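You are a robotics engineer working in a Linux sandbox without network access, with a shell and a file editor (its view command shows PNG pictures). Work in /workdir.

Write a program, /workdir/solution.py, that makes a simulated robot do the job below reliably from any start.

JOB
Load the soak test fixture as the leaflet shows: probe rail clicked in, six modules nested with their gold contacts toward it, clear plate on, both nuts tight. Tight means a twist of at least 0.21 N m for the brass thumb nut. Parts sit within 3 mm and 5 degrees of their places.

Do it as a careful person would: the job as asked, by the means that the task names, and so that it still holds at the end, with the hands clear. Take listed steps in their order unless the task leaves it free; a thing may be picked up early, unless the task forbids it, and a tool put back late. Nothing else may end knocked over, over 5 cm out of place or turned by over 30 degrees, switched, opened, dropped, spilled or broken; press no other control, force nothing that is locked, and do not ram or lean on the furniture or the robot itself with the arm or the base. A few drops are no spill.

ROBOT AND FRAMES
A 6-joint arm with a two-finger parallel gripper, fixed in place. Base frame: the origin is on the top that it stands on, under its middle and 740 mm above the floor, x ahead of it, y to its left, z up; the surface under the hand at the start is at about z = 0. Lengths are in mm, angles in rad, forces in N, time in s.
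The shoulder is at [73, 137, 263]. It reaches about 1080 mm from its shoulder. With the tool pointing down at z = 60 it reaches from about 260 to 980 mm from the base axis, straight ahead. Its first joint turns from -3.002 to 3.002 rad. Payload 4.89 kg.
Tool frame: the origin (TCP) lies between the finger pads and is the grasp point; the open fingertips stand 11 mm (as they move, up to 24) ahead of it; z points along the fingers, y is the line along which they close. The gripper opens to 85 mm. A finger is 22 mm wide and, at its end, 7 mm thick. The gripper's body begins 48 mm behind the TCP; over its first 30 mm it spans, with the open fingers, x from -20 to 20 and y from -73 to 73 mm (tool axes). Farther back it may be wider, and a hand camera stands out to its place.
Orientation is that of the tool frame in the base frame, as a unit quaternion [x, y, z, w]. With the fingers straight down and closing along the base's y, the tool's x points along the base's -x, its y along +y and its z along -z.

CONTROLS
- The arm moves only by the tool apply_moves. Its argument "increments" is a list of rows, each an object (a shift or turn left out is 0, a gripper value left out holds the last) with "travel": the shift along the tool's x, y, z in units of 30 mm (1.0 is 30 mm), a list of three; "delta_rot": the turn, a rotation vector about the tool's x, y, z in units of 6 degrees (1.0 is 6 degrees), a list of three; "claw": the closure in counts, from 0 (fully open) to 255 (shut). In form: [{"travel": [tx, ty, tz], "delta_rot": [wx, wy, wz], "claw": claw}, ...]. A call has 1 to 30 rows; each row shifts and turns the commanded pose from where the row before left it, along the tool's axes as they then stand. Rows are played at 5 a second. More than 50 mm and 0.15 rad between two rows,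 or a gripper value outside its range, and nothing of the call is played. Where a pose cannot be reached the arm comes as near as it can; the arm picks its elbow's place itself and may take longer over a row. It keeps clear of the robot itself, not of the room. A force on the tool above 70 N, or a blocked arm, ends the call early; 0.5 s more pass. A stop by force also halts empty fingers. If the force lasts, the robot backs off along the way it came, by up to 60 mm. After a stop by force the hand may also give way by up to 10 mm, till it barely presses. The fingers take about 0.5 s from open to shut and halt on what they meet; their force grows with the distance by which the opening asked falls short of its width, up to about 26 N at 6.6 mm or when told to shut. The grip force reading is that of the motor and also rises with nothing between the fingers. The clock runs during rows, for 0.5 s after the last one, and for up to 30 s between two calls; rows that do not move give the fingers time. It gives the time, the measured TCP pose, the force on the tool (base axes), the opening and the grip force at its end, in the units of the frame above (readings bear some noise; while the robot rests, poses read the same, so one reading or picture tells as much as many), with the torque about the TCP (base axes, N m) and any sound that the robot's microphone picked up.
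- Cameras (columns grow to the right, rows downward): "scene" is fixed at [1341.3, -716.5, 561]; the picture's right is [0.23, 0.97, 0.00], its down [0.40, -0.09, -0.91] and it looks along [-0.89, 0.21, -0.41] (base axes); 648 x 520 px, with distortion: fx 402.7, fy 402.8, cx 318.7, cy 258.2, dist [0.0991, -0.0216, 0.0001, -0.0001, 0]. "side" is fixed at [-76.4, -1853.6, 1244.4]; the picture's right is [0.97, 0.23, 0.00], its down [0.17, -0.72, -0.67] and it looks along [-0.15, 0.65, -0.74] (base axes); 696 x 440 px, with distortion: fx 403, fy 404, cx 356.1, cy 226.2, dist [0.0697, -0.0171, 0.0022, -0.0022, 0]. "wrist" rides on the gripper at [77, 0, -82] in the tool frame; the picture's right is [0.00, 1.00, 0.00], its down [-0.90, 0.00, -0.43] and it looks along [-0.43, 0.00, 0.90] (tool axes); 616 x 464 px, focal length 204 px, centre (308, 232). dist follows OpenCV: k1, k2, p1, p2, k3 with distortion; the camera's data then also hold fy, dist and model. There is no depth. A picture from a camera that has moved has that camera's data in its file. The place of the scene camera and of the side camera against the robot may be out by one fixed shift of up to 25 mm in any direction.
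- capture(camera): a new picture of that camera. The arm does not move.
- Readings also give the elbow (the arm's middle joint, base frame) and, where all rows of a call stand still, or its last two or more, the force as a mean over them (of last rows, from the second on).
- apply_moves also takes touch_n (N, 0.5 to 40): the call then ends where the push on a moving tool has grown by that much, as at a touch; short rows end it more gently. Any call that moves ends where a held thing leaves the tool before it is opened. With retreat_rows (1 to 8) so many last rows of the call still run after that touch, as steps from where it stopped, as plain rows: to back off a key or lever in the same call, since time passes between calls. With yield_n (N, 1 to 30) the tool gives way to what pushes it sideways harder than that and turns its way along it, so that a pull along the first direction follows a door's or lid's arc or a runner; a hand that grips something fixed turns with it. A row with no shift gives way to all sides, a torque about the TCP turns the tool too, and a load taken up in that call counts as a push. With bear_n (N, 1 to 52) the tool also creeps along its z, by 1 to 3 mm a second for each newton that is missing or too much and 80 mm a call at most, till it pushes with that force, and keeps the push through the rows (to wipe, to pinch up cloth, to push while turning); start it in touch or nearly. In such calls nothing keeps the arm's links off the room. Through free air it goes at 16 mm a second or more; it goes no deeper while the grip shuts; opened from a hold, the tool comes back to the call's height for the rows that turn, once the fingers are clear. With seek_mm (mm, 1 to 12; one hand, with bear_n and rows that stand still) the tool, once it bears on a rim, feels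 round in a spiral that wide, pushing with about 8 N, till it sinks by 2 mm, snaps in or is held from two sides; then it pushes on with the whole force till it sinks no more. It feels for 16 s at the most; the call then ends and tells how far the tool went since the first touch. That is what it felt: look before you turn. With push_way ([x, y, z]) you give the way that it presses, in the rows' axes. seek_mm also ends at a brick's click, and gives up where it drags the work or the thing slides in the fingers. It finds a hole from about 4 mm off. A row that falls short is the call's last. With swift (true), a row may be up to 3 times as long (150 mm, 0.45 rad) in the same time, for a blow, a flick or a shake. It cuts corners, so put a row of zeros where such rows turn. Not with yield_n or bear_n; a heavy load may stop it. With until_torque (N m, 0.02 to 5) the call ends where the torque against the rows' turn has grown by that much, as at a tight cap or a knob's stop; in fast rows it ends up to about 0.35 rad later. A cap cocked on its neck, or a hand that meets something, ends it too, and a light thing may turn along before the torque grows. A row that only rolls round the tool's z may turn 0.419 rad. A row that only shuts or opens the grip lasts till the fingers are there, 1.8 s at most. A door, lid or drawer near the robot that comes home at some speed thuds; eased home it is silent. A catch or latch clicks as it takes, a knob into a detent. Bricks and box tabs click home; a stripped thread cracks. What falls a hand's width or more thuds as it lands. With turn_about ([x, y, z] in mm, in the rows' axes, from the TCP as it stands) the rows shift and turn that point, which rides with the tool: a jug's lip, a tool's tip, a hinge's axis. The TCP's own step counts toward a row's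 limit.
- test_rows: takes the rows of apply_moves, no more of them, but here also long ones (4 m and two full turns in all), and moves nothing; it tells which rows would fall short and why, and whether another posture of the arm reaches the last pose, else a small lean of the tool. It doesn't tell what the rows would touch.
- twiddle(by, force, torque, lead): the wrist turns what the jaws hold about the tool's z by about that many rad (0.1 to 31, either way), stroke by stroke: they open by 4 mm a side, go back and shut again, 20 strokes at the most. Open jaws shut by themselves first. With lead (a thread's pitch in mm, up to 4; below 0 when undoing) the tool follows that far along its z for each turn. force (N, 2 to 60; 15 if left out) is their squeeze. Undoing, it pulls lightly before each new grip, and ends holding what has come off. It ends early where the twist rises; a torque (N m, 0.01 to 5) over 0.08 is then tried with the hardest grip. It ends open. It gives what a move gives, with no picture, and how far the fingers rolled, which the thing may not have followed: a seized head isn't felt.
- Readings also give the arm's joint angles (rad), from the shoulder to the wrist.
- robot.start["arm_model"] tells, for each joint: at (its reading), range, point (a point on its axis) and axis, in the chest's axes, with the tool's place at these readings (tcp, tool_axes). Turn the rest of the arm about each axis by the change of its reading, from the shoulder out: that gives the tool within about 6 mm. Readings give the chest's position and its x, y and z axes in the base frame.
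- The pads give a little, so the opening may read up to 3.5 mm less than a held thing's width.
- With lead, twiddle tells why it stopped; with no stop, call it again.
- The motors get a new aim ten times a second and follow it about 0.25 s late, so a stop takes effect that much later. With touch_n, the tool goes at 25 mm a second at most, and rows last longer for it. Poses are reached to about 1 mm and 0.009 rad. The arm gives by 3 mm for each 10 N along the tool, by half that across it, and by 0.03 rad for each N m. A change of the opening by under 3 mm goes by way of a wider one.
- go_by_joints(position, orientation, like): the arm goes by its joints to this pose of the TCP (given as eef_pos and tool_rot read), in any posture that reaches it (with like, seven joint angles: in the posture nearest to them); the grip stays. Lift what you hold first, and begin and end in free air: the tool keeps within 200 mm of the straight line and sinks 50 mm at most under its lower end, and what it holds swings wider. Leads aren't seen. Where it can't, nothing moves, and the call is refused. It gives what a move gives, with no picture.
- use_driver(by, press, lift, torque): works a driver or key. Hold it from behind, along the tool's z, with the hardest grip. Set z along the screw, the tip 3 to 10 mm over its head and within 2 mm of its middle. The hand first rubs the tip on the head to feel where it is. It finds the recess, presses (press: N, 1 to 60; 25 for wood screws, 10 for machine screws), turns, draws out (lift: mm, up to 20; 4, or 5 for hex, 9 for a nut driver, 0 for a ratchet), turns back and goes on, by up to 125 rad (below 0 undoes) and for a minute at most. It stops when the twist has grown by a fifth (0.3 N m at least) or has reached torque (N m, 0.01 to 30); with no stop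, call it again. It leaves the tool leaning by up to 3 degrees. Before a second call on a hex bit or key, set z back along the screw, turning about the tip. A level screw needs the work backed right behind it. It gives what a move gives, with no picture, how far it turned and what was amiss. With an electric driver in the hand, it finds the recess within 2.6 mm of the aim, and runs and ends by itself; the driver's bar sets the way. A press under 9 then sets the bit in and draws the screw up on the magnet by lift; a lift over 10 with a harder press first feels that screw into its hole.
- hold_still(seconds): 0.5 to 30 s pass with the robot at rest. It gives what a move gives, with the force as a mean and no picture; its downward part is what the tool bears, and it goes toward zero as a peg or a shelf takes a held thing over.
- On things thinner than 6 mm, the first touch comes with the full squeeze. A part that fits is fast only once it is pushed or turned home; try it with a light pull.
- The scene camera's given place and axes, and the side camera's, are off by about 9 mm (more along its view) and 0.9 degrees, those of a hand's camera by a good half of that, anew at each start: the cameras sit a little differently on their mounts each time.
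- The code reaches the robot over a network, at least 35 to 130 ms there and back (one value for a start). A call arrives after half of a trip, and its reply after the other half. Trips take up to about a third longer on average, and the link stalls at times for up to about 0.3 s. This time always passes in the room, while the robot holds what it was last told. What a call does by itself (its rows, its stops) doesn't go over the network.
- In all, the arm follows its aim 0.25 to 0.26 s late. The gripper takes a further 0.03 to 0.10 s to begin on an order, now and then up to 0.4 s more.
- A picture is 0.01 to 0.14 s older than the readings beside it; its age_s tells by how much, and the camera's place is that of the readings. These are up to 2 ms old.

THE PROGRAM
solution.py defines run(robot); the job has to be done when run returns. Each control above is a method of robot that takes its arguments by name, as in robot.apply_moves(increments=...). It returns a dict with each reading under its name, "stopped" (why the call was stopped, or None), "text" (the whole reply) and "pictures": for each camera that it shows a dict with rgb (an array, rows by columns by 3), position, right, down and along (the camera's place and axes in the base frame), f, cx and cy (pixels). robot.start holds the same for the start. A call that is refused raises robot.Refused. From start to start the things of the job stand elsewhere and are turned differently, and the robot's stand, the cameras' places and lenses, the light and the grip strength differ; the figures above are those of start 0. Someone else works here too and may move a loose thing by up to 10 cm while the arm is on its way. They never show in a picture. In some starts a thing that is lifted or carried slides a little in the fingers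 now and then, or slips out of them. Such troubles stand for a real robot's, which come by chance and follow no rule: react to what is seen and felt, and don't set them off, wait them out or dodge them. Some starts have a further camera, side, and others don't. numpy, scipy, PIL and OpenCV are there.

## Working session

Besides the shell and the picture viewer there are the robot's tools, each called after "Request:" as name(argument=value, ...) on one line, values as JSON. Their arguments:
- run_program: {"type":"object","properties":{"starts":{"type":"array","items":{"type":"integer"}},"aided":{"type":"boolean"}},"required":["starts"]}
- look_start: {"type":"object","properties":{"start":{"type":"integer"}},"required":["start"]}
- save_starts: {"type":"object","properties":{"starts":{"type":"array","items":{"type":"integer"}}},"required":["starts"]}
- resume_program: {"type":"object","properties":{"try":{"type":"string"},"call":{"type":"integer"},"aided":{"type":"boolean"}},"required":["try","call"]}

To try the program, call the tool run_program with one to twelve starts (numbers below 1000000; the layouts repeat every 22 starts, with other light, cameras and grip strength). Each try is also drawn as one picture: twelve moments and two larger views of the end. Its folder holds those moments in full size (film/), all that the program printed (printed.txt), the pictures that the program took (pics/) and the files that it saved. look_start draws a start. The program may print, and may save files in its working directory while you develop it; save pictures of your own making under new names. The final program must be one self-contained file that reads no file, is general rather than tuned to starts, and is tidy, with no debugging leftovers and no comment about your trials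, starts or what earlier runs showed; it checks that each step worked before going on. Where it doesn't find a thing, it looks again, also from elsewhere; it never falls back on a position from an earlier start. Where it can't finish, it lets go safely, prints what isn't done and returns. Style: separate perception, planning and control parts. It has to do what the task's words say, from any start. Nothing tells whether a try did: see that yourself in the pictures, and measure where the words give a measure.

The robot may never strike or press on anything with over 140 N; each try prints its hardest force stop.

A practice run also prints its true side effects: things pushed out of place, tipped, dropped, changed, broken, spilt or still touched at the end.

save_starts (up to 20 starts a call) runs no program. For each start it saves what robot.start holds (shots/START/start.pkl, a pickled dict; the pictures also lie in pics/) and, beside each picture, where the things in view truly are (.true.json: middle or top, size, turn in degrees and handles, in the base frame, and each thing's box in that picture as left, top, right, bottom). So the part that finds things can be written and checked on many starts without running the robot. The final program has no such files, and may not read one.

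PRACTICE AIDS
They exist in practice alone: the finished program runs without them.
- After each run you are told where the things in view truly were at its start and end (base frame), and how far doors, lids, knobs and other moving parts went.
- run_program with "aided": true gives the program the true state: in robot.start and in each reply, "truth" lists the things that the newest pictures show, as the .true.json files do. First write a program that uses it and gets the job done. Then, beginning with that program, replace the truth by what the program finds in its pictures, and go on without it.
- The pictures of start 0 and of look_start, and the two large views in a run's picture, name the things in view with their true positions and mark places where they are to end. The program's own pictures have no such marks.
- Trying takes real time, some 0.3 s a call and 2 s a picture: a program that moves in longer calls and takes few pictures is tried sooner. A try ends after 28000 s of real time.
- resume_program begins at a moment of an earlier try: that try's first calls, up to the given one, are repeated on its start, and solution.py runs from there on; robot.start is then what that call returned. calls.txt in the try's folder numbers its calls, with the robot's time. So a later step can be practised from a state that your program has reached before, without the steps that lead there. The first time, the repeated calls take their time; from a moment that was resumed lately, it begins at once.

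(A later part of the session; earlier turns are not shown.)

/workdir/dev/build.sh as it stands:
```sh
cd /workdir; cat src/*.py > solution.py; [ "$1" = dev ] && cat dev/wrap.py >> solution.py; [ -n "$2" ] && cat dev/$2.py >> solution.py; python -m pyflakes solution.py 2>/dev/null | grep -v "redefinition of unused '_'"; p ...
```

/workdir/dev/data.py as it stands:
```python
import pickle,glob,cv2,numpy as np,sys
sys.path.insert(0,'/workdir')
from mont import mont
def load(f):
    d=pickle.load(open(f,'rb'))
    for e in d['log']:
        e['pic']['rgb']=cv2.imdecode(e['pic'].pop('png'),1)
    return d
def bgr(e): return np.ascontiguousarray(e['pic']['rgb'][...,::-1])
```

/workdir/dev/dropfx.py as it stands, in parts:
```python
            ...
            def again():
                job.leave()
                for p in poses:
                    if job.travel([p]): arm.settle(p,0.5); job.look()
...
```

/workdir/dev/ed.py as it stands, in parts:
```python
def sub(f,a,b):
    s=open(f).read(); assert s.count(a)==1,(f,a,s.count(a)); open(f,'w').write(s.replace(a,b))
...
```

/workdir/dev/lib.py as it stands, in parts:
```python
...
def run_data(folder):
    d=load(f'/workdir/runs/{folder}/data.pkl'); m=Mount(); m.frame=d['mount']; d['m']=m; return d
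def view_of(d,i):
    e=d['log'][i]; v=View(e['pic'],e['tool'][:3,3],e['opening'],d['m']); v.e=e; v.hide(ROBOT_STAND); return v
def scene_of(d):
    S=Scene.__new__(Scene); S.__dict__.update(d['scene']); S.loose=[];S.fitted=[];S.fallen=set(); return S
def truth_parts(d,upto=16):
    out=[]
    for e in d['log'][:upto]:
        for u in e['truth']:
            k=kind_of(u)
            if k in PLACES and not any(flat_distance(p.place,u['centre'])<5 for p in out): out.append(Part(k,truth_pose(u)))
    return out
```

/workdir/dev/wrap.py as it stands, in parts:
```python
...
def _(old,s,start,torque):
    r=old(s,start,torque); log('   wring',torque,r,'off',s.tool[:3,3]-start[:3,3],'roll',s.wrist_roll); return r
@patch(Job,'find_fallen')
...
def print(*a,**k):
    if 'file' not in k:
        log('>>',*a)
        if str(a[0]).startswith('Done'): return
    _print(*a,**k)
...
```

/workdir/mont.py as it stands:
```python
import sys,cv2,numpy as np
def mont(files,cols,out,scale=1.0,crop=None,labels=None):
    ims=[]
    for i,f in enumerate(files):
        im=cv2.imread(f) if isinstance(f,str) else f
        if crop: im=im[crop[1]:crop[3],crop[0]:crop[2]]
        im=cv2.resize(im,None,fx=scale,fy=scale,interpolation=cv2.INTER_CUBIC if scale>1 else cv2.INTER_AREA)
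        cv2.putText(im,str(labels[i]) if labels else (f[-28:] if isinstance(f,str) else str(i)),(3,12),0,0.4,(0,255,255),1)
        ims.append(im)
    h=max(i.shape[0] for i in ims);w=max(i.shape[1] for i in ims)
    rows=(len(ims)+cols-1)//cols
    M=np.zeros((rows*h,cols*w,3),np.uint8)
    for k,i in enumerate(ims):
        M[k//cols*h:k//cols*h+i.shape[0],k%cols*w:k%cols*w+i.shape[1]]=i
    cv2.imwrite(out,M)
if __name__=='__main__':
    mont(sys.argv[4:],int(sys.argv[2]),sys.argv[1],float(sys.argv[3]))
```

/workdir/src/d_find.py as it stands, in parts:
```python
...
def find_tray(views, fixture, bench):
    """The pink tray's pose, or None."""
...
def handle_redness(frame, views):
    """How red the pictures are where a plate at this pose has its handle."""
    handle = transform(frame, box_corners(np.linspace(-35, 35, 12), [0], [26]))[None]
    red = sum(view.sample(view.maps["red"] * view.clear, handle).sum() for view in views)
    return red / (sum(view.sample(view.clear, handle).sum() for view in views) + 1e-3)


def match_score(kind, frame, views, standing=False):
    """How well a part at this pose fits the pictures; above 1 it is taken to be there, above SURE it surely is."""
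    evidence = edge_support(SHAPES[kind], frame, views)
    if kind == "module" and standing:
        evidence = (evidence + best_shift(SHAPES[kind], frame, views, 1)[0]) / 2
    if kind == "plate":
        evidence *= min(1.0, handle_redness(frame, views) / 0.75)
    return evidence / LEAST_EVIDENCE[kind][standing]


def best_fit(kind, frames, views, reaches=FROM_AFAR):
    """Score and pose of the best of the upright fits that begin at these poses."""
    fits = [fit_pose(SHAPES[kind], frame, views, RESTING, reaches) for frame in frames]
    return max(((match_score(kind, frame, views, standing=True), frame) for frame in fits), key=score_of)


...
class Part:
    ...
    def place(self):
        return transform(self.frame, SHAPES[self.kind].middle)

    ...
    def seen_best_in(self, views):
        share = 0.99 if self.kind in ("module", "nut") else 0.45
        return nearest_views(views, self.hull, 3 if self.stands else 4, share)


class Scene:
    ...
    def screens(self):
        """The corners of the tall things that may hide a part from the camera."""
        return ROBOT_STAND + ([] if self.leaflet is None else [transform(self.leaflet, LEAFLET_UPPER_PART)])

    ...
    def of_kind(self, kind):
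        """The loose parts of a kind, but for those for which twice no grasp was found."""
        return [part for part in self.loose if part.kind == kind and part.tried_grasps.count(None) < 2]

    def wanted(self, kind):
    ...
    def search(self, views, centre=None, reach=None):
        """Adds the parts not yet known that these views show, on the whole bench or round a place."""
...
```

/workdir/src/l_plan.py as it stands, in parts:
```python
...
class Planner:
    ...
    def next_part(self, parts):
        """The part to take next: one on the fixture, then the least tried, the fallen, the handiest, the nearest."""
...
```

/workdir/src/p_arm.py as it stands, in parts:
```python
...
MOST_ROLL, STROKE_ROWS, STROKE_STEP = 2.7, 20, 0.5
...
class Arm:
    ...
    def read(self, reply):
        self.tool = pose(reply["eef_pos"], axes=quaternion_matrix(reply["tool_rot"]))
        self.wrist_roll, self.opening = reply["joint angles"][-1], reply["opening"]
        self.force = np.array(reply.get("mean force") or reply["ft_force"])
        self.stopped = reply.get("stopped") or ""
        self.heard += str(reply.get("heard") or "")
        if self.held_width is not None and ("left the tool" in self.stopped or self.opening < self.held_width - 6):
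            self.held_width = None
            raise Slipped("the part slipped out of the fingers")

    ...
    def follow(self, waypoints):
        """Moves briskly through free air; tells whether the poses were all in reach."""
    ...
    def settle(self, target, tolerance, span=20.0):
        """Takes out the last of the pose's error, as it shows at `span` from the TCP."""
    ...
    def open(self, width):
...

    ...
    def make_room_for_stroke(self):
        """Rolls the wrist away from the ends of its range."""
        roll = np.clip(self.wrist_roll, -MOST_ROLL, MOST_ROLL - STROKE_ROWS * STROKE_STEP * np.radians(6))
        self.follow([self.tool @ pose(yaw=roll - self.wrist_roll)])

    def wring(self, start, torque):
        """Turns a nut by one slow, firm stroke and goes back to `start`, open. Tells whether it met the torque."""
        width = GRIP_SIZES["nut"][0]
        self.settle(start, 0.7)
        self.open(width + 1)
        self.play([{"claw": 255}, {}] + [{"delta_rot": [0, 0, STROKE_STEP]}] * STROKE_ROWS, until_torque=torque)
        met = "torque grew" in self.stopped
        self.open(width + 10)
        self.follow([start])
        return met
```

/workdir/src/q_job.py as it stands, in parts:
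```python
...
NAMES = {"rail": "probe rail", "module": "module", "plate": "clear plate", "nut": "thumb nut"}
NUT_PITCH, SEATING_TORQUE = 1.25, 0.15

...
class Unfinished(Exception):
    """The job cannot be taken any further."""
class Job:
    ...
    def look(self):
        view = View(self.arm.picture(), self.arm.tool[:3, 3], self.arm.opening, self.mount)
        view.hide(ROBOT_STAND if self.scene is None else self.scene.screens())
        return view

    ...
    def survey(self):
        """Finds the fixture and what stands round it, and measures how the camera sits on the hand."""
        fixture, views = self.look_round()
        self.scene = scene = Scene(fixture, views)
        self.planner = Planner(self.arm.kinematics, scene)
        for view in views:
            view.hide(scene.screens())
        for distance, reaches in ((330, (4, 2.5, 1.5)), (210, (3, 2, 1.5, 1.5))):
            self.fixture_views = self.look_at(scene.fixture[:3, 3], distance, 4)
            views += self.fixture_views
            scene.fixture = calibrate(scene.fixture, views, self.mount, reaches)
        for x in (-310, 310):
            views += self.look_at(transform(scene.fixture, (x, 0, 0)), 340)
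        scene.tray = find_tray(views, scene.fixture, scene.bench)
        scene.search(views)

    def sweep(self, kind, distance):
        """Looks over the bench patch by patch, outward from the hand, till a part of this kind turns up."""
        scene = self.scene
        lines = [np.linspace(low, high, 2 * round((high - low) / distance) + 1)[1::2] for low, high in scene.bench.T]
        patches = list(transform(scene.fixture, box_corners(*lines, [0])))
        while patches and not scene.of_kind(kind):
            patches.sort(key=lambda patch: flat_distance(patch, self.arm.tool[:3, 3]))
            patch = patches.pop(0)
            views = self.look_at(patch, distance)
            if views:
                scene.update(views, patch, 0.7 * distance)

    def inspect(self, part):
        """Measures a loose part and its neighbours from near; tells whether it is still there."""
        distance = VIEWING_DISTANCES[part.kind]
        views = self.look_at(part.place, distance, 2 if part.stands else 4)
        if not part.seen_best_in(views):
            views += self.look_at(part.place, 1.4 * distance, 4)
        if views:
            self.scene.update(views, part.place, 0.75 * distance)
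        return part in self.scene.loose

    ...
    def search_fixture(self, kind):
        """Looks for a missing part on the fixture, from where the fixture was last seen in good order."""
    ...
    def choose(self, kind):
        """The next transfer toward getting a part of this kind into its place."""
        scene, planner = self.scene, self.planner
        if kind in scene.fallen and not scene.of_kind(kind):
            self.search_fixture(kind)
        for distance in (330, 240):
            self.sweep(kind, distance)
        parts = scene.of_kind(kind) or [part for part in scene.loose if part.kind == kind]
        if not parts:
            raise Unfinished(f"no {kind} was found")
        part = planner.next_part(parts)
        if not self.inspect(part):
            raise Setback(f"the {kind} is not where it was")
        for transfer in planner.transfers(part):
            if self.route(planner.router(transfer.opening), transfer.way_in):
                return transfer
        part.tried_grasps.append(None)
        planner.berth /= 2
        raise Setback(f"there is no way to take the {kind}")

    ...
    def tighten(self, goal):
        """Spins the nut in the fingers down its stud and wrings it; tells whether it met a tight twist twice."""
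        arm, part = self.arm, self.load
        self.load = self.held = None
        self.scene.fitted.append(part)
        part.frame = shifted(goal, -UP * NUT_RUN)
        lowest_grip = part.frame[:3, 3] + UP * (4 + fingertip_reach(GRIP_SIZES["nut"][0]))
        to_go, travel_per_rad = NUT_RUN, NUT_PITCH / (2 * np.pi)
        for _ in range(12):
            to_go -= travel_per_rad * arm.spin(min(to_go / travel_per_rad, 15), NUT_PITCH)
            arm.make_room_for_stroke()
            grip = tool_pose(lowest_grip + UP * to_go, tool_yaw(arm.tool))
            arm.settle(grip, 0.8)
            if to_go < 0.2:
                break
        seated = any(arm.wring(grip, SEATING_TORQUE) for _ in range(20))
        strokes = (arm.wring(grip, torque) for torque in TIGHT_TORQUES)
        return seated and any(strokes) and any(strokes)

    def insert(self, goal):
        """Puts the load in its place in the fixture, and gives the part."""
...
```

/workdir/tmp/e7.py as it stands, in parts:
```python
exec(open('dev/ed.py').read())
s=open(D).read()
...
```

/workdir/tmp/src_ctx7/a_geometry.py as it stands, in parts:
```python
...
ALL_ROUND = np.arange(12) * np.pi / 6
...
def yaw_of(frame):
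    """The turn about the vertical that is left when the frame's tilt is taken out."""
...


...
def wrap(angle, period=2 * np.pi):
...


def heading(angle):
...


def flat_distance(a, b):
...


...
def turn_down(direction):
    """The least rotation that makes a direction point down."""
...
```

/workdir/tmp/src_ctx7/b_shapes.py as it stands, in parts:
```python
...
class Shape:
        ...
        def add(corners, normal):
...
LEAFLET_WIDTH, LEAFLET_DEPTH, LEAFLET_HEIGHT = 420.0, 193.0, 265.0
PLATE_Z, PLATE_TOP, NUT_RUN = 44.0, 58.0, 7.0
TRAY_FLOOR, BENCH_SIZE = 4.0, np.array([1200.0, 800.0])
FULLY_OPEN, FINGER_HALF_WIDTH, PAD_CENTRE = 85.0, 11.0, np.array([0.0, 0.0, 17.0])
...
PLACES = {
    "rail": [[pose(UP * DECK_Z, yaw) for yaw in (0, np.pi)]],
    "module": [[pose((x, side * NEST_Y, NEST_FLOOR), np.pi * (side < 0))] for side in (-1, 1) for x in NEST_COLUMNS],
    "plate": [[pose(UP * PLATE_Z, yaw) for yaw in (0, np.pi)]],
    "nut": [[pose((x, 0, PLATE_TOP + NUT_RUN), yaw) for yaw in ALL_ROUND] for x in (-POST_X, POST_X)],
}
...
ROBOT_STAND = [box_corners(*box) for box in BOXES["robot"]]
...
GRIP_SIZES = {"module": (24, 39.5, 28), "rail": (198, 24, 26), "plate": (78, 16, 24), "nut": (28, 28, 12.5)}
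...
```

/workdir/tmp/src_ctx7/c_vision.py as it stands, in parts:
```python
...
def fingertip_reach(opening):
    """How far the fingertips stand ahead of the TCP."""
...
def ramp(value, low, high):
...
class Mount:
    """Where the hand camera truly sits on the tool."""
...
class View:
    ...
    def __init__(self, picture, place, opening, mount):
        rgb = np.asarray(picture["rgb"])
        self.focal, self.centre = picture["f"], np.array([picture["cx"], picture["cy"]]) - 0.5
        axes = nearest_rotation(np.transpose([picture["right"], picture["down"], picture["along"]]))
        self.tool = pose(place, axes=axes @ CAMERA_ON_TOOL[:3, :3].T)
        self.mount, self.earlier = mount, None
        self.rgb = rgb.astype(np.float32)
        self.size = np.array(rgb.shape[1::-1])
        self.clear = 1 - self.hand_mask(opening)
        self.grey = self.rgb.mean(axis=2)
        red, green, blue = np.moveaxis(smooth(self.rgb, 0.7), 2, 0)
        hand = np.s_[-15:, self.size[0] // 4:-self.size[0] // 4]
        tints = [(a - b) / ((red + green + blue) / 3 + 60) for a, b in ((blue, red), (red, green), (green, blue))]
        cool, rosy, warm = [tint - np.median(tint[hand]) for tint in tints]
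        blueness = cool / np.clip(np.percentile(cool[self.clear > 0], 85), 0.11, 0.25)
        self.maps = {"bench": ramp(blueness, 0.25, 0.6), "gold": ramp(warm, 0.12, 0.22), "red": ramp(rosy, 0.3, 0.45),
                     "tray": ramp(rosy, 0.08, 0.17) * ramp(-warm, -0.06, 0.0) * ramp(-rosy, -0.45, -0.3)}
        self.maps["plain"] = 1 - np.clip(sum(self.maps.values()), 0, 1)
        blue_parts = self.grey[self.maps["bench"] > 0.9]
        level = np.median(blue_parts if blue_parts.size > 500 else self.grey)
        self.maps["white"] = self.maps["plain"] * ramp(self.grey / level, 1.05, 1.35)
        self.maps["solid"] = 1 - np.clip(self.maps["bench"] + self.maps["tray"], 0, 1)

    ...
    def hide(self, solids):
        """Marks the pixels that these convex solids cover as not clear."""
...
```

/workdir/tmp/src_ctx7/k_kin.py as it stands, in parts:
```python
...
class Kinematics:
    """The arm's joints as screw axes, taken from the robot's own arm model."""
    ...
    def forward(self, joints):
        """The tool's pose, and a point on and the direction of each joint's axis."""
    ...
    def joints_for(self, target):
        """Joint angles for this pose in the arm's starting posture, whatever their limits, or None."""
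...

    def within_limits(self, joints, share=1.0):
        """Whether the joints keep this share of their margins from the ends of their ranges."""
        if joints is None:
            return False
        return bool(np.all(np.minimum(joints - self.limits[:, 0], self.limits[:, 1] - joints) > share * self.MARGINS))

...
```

View /workdir/tmp/a.png

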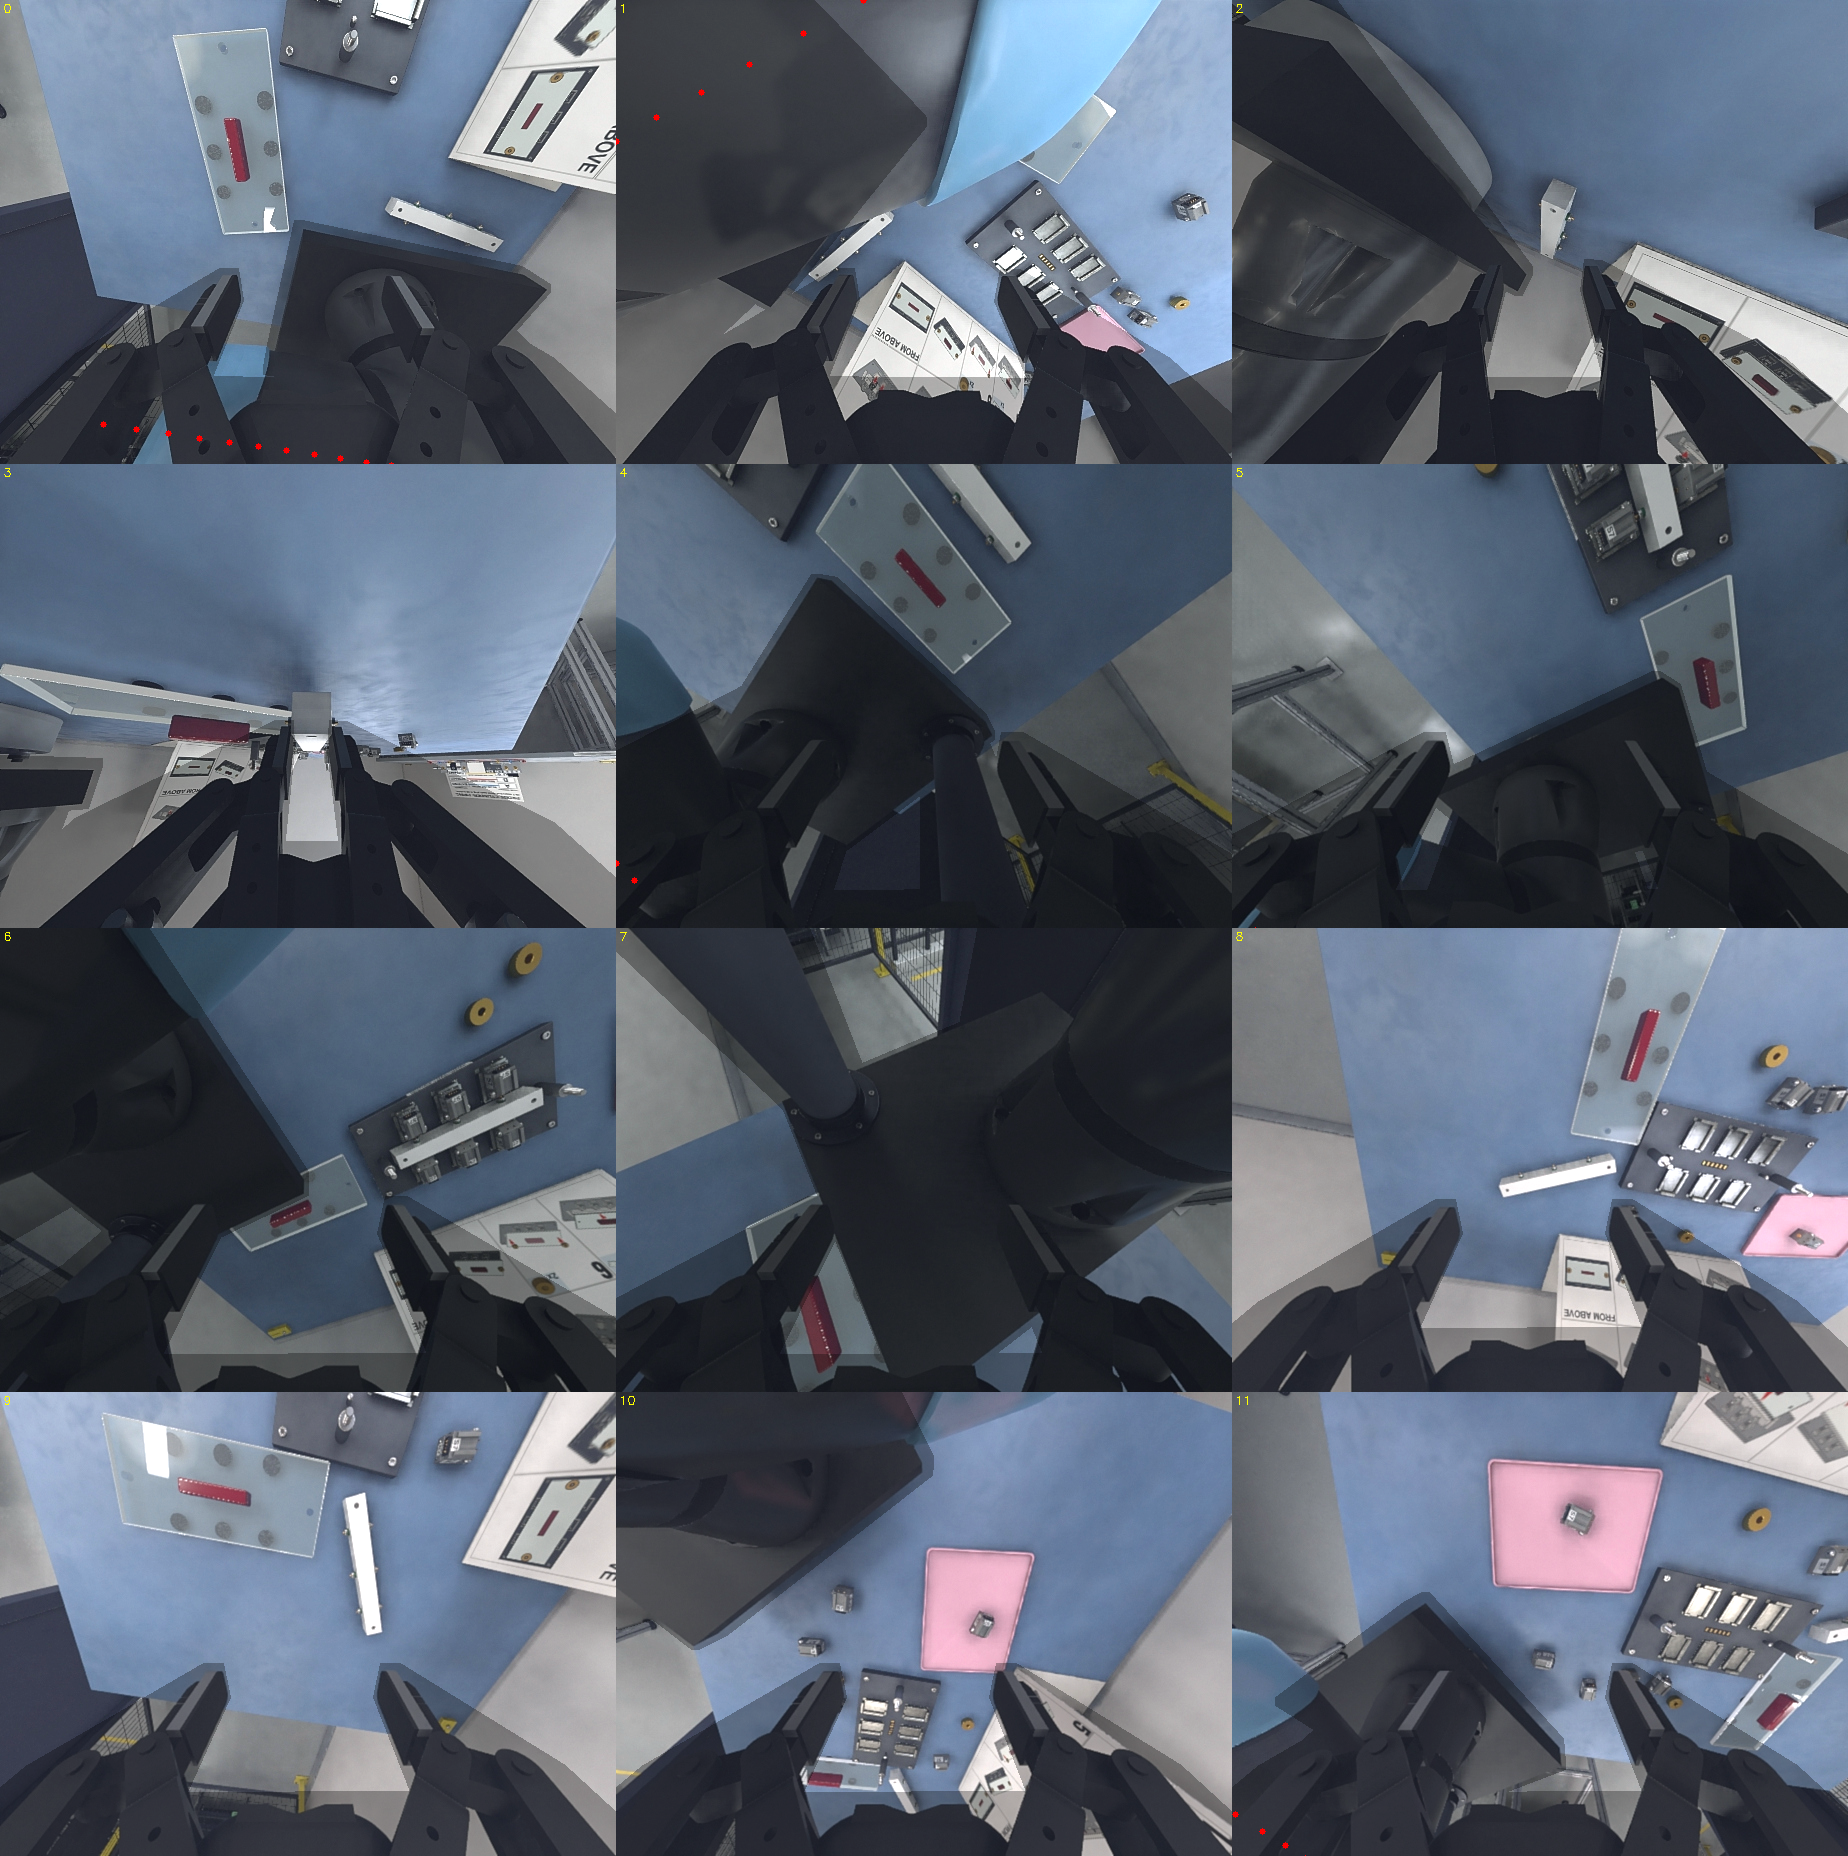

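```bash
cd /workdir; export OMP_NUM_THREADS=1 OPENBLAS_NUM_THREADS=1; sed -n 1,126p src/a_geometry.py | grep -v "^$" | head -120
```

```text
"""Loads the soak test fixture: probe rail, six modules, clear plate and two thumb nuts.
Everything is found with the hand camera. The file has four parts: geometry, perception,
planning and control."""
import contextlib
import functools
import itertools
import math
import cv2
import numpy as np
from numpy.lib.stride_tricks import sliding_window_view
from scipy import fft, ndimage
from scipy.spatial import ConvexHull
# =====================================================================================
# Geometry (mm and rad; poses are 4 x 4 matrices)
# =====================================================================================
UP = np.array([0.0, 0.0, 1.0])
FINGERS_DOWN = np.diag([-1.0, 1.0, -1.0])
ALL_ROUND = np.arange(12) * np.pi / 6
def rotation(vector):
    """The matrix of a rotation vector."""
    x, y, z = (float(value) for value in vector)
    angle = max(math.hypot(x, y, z), 1e-12)
    x, y, z, c, s = x / angle, y / angle, z / angle, math.cos(angle), math.sin(angle)
    t = 1 - c
    return np.array([[c + x * x * t, x * y * t - z * s, x * z * t + y * s],
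                     [x * y * t + z * s, c + y * y * t, y * z * t - x * s],
                     [x * z * t - y * s, y * z * t + x * s, c + z * z * t]])
def rotation_vector(matrix):
    axis = np.array([matrix[2, 1] - matrix[1, 2], matrix[0, 2] - matrix[2, 0], matrix[1, 0] - matrix[0, 1]]) / 2
    sine, cosine = math.hypot(*axis), (matrix[0, 0] + matrix[1, 1] + matrix[2, 2] - 1) / 2
    if cosine < -0.99:
        return cv2.Rodrigues(np.ascontiguousarray(matrix[:3, :3]))[0].ravel()
    return axis * math.atan2(sine, cosine) / max(sine, 1e-12)
def quaternion_matrix(quaternion):
    axis, w = np.array(quaternion[:3], float), quaternion[3]
    size = np.linalg.norm(axis)
    return rotation(axis * 2 * np.arctan2(size, w) / max(size, 1e-12))
def nearest_rotation(matrix):
    u, _, v = np.linalg.svd(np.asarray(matrix, float))
    return u @ v
def pose(place=(0, 0, 0), yaw=0.0, axes=None):
    result = np.eye(4)
    result[:3, :3] = rotation(UP * yaw) @ (np.eye(3) if axes is None else axes)
    result[:3, 3] = place
    return result
def tool_pose(place, yaw, pitch=0.0, roll=0.0):
    """Fingers down, then pitched about the line along which they close and rolled across it."""
    return pose(place, yaw, rotation([roll, 0, 0]) @ rotation([0, pitch, 0]) @ FINGERS_DOWN)
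def shifted(frame, offset):
    result = frame.copy()
    result[:3, 3] += offset
    return result
def transform(frame, points):
    return np.asarray(points, float) @ frame[:3, :3].T + frame[:3, 3]
def inverse(frame):
    return pose(-frame[:3, :3].T @ frame[:3, 3], axes=frame[:3, :3].T)
def yaw_of(frame):
    """The turn about the vertical that is left when the frame's tilt is taken out."""
    return np.arctan2(frame[1, 0] - frame[0, 1], frame[0, 0] + frame[1, 1])
def tilt_of(frame):
    return np.arccos(np.clip(frame[2, 2], -1, 1))
def wrap(angle, period=2 * np.pi):
    return (angle + period / 2) % period - period / 2
def heading(angle):
    return np.array([np.cos(angle), np.sin(angle), 0.0])
def flat_distance(a, b):
    return float(np.hypot(a[0] - b[0], a[1] - b[1]))
def box_corners(x, y, z):
    return np.array([(a, b, c) for a in x for b in y for c in z], float)
def plane_grid(frame, half_sizes, cell):
    """A grid of points in a frame's x-y plane, with rows along its x."""
    x, y = np.meshgrid(*(np.arange(-half, half + cell / 2, cell) for half in half_sizes))
    return transform(frame, np.dstack([x, y, 0 * x]))
def turn_down(direction):
    """The least rotation that makes a direction point down."""
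    direction = np.array(direction) / np.linalg.norm(direction)
    axis = np.cross(direction, -UP) + [1e-9, 0, 0]
    return rotation(axis / np.linalg.norm(axis) * np.arccos(-direction[2]))
def all_attitudes(step):
    """Rotations spread evenly over all that there are, about a step apart."""
    count = int(4 * np.pi / step ** 2)
    heights, turns = 1 - (2 * np.arange(count) + 1) / count, np.arange(count) * np.pi * (3 - np.sqrt(5))
    tilts = [turn_down(np.sqrt(1 - z * z) * heading(turn) + z * UP) for z, turn in zip(heights, turns)]
    return np.array([rotation(UP * yaw) @ tilt for tilt in tilts for yaw in np.arange(0, 2 * np.pi, step)])
```

```bash
cd /workdir; export OMP_NUM_THREADS=1 OPENBLAS_NUM_THREADS=1; cat > tmp/e1.py <<'EOF'
exec(open('dev/ed.py').read())
A='src/a_geometry.py'
sub(A,'''def all_attitudes(step):''','''def rod_corners(start, end, radius):
    ring = np.array([radius * heading(angle) for angle in ALL_ROUND]) @ turn_down(end - start)
    return np.r_[start + ring, end + ring]


def all_attitudes(step):''')
sub(K,'''    def within_limits(self''','''    def upper_arm(self, joints):
        """The corners of the shoulder's housing and of the upper arm."""
        _, points, axes = self.forward(joints)
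        elbow = points[2] + axes[1] * (axes[1] @ (points[1] - points[2]))
        return [rod_corners(points[0], points[1] + 72 * axes[1], 68), rod_corners(points[1], elbow, 58)]

    def within_limits(self''')
sub(P,'''        self.wrist_roll, self.opening = reply["joint angles"][-1], reply["opening"]
''','''        self.joints, self.opening = np.array(reply["joint angles"])[self.kinematics.used], reply["opening"]
''')
sub(P,'''        roll = np.clip(self.wrist_roll, -MOST_ROLL''','''        roll = np.clip(self.joints[-1], -MOST_ROLL''')
sub(P,'roll - self.wrist_roll','roll - self.joints[-1]')
sub('dev/wrap.py','s.wrist_roll','s.joints[-1]')
sub(Q,'''        view.hide(ROBOT_STAND if self.scene is None else self.scene.screens())
''','''        view.hide(self.arm.kinematics.upper_arm(self.arm.joints))
        view.hide(ROBOT_STAND if self.scene is None else self.scene.screens())
''')
sub(C,'''        tints = [(a - b) / ((red + green + blue) / 3 + 60) for a, b in ((blue, red), (red, green), (green, blue))]
        cool, rosy, warm = [tint - np.median(tint[hand]) for tint in tints]
''','''        tints = [(a - b) / ((red + green + blue) / 3 + floor)
                 for a, b, floor in ((blue, red, 60), (red, green, 60), (green, blue, 60), (red, green, 15))]
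        cool, rosy, warm, ruddy = [tint - np.median(tint[hand]) for tint in tints]
''')
sub(C,'''"gold": ramp(warm, 0.12, 0.22), "red": ramp(rosy, 0.3, 0.45),
                     "tray": ramp(rosy, 0.08, 0.17) * ramp(-warm, -0.06, 0.0) * ramp(-rosy, -0.45, -0.3)}
''','''"gold": ramp(warm, 0.12, 0.22), "red": ramp(ruddy, 0.35, 0.5)}
        self.maps["tray"] = ramp(rosy, 0.08, 0.17) * ramp(-warm, -0.08, -0.02) * (1 - self.maps["red"])
''')
sub(D,'handle_redness(frame, views) / 0.75)','handle_redness(frame, views) / (0.35 if standing else 0.75))')
sub(D,'''        """The loose parts of a kind, but for those for which twice no grasp was found."""
        return [part for part in self.loose if part.kind == kind and part.tried_grasps.count(None) < 2]
''','''        """The loose parts of a kind. One for which twice no grasp was found is in doubt till it is tried again."""
        return [part for part in self.loose if part.kind == kind and part.tried_grasps.count(None) != 2]
''')
sub(Q,'''        scene.search(views)

    def sweep(self, kind, distance):
        """Looks over the bench patch by patch, outward from the hand, till a part of this kind turns up."""''','''        scene.search(views)
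        self.sweep(330, lambda: not any(map(scene.missing, PLACES)))

    def sweep(self, distance, found):
        """Looks over the bench patch by patch, outward from the hand, till `found` tells that it is enough."""''')
sub(Q,'while patches and not scene.of_kind(kind):','while patches and not found():')
sub(Q,'''    def inspect(self, part):''','''    def find(self, kind):
        """The loose parts of a kind. If none is known it looks for one: standing at first, then lying anyhow."""
        scene = self.scene
        for distance in (330, 240, 280):
            if kind in scene.fallen and not scene.of_kind(kind):
                self.search_fixture(kind)
            self.sweep(distance, lambda: scene.of_kind(kind))
            if scene.of_kind(kind):
                return scene.of_kind(kind)
            scene.fallen.add(kind)
        doubtful = [part for part in scene.loose if part.kind == kind]
        if not doubtful:
            raise Unfinished(f"no {kind} was found")
        return doubtful

    def inspect(self, part):''')
s=open(Q).read(); a=s.index('        scene, planner = self.scene, self.planner\n        if kind in scene.fallen'); b=s.index('        if not self.inspect(part):')
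s=s[:a]+'''        planner = self.planner
        part = planner.next_part(self.find(kind))
'''+s[b:]; open(Q,'w').write(s)
sub(P,'''    def wring(self, start, torque):
        """Turns a nut by one slow, firm stroke and goes back to `start`, open. Tells whether it met the torque."""
        width = GRIP_SIZES["nut"][0]
        self.settle(start, 0.7)
        self.open(width + 1)
''','''    def close_in(self, grip):
        """Brings the fingers up to a nut on its stud, so that they will shut on it without a knock."""
        self.settle(grip, 0.7)
        self.open(NUT_WIDTH + 1)

    def wring(self, grip, torque):
        """Turns a nut by one slow, firm stroke and goes back, open. Tells whether it met the torque."""
        self.close_in(grip)
''')
sub(P,'''        self.open(width + 10)
        self.follow([start])''','''        self.open(NUT_WIDTH + 10)
        self.follow([grip])''')
sub(Q,'''            arm.settle(grip, 0.8)
            if to_go < 0.2:
                break
''','''            if to_go < 0.2:
                break
            arm.close_in(grip)
''')
sub(Q,'fingertip_reach(GRIP_SIZES["nut"][0])','fingertip_reach(NUT_WIDTH)')
sub(Q,'NUT_PITCH, SEATING_TORQUE = 1.25, 0.15','SEATING_TORQUE = 0.15')
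sub(B,'PLATE_Z, PLATE_TOP, NUT_RUN = 44.0, 58.0, 7.0\n','PLATE_Z, PLATE_TOP = 44.0, 58.0\nNUT_WIDTH, NUT_PITCH, NUT_RUN = 28.0, 1.25, 7.0\n')
sub('dev/lib.py','''v.e=e; v.hide(ROBOT_STAND); return v''','''v.e=e; v.hide(ROBOT_STAND); K=d.setdefault('K',Kinematics(d['start'])); v.hide(K.upper_arm(K.joints_for(v.tool))); return v''')
EOF
python tmp/e1.py; bash dev/build.sh dev; awk 'length>120' src/*.py
cat > tmp/t6.py <<'EOF'
import sys; sys.path.insert(0,'/workdir/dev')
from lib import *
ims=[]
for f,ids in (('044_start161',[12,13,7]),('044_start153',[13,80,83]),('044_start154',[14,15,2])):
    d=run_data(f)
    for i in ids:
        v=view_of(d,i); im=(v.rgb[...,::-1]*1.3).clip(0,255); im[...,1]+=40*(1-v.clear); im[...,2]+=150*v.maps['red']; im[...,0]+=80*v.maps['tray']
        ims.append(cv2.resize(im.clip(0,255).astype(np.uint8),None,fx=.7,fy=.7,interpolation=cv2.INTER_AREA))
mont(ims,3,'tmp/a.png')
EOF
python tmp/t6.py; python tmp/t5.py | grep "sup"; python tmp/t6.py
```

```text
2199 solution.py
2.171335 [ 227.25  240.1     0.   -164.07    0.  ] [ 227.  240.    0. -164.    0.] sup 0.7599672 red 0.6716852 [np.float32(0.75), np.float32(0.73), np.float32(0.78)]
1.805026 [  80.27 -286.61    0.    178.15    0.  ] [  81. -287.    0.  178.    0.] sup 0.6317591 red 0.9874198 [np.float32(0.63), np.float32(0.73), np.float32(0.45)]
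1.8364795 [  80.44 -286.87    0.    178.15    0.  ] [  81. -287.    0.  178.    0.] sup 0.64276785 red 0.4574983 [np.float32(0.57), np.float32(0.8), np.float32(0.58)]
```

View /workdir/tmp/a.png

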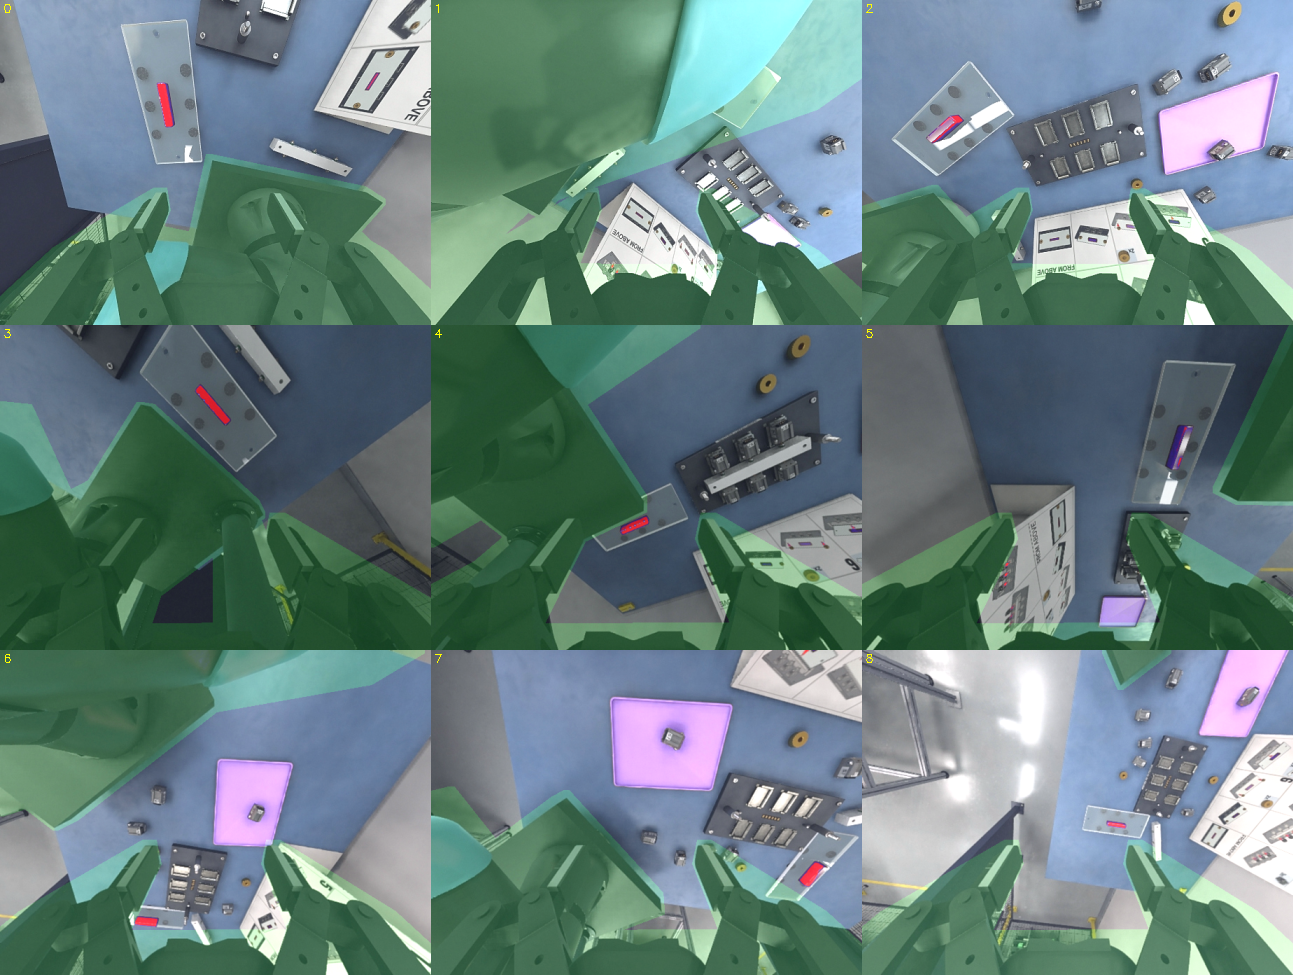

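```bash
cd /workdir; export OMP_NUM_THREADS=1 OPENBLAS_NUM_THREADS=1; cat > tmp/sv.py <<'EOF'
import sys; sys.path.insert(0,'/workdir/dev')
from lib import *
import pickle
seen=set(); pats=sys.argv[1:] or ['0']
for f in sorted(sum([glob.glob(f'/workdir/runs/{p}*/data.pkl') for p in pats],[]),reverse=True):
    name=f.split('/')[-2]; st=int(name.split('start')[1])
    if st in seen: continue
    d=pickle.load(open(f,'rb'))
    if not d.get('scene') or 'mount' not in d or not d['log'][0].get('truth'): continue
    ids=[i for i,e in enumerate(d['log']) if 'survey' in e['tag'] and 'sweep' not in e['tag']]
    if len(ids)<12: continue
    seen.add(st); m=Mount(); m.frame=d['mount']; d['m']=m; S=scene_of(d); t0=time.time()
    for i in ids: d['log'][i]['pic']['rgb']=cv2.imdecode(d['log'][i]['pic'].pop('png'),1)
    V=[view_of(d,i) for i in ids]
    for v in V: v.hide(S.screens())
    old=S.tray; S.tray=find_tray(V,S.fixture,S.bench); S.search(V); T=truth_parts(d,len(ids)); out=[]
    if S.tray is None or flat_distance(old[:3,3],S.tray[:3,3])>2: out.append('TRAY')
    low={}
    for t in T:
        p=[p for p in S.of_kind(t.kind) if flat_distance(p.place,t.place)<4]
        near=t.seen_best_in(V); sc=best_fit(t.kind,[t.frame],near)[0] if near else 0; low[t.kind[0]]=min(low.get(t.kind[0],9),sc)
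        if not p: out.append(f'MISS {t.kind}{t.place.round()} n{len(near)} s{sc:.2f}')
        elif t.kind=='module' and abs(wrap(yaw_of(p[0].frame)-yaw_of(t.frame)))>0.2: out.append('YAW')
    out+=[f'PHANTOM {p.kind}{p.place.round()}' for p in S.loose if not any(t.kind==p.kind and flat_distance(p.place,t.place)<4 for t in T)]
    print(name,' '.join(f'{k}{v:.2f}' for k,v in sorted(low.items())),*out,f'{time.time()-t0:.0f}s',flush=True)
EOF
timeout 560 python tmp/sv.py > tmp/sv.txt; cat tmp/sv.txt
```

```text
044_start163 m1.20 n1.56 p1.64 r1.56 MISS module[684. -12.  14.] n3 s1.20 16s
044_start162 m1.32 n1.57 p2.12 r1.60 17s
044_start161 m1.54 n1.56 p2.17 r1.61 16s
044_start160 m1.39 n1.61 p2.03 r1.60 PHANTOM nut[ -55. -635.    7.] 16s
044_start159 m1.36 n1.56 p2.09 r1.60 16s
044_start158 m1.12 n1.56 p2.18 r1.49 17s
044_start157 m1.41 n1.65 p2.35 r1.62 14s
044_start156 m1.40 n1.54 p1.79 r1.59 11s
044_start155 m1.40 n1.56 p2.14 r1.62 12s
044_start154 m1.50 n1.63 p1.97 r1.57 12s
044_start153 m1.31 n1.65 p1.81 r1.54 13s
044_start152 m1.45 n1.62 p2.15 r1.54 13s
043_start142 m1.24 n1.60 p1.82 r1.48 14s
043_start138 m1.52 n1.52 p2.05 r1.57 15s
043_start135 m1.41 n1.54 p2.26 r1.55 14s
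043_start117 m1.38 n1.60 p2.09 r1.52 MISS module[781.  12.  18.] n3 s1.46 11s
043_start112 m1.31 n1.40 p1.70 r1.38 10s
043_start108 m1.43 n1.57 p2.29 r1.61 9s
040_start141 m1.59 n1.65 p2.09 r1.61 12s
036_start151 m1.44 n1.61 p1.86 r1.47 13s
036_start145 m1.26 n1.68 p2.06 r1.59 11s
036_start144 m1.36 n1.59 p1.81 r1.49 14s
036_start140 m1.21 n1.55 p2.07 r1.59 13s
036_start139 m1.39 n1.59 p1.91 r1.58 13s
036_start137 m1.13 n1.61 p2.07 r1.62 MISS module[547. -99.  14.] n3 s1.13 14s
036_start136 m1.44 n1.61 p2.14 r1.62 15s
036_start132 m1.59 n1.54 p1.75 r1.53 15s
035_start43 m1.51 n1.54 p2.01 r1.62 17s
035_start121 m1.14 n1.62 p1.85 r1.53 MISS module[537. -56.  14.] n3 s1.14 14s
035_start111 m1.35 n1.58 p2.06 r1.57 15s
035_start109 m1.29 n1.60 p1.57 r1.23 MISS module[ 656. -442.   14.] n3 s1.32 PHANTOM module[ 657. -446.   14.] 16s
035_start106 m1.22 n1.59 p1.70 r1.58 16s
035_start105 m0.90 n1.56 p1.73 r1.57 MISS module[638.  87.  14.] n3 s0.90 17s
035_start104 m1.45 n1.59 p1.98 r1.59 16s
035_start103 m1.39 n1.64 p1.90 r1.40 17s
035_start102 m1.46 n1.52 p1.86 r1.48 16s
034_start72 m1.44 n1.55 p2.08 r1.60 16s
034_start71 m1.41 n1.54 p2.06 r1.62 18s
```

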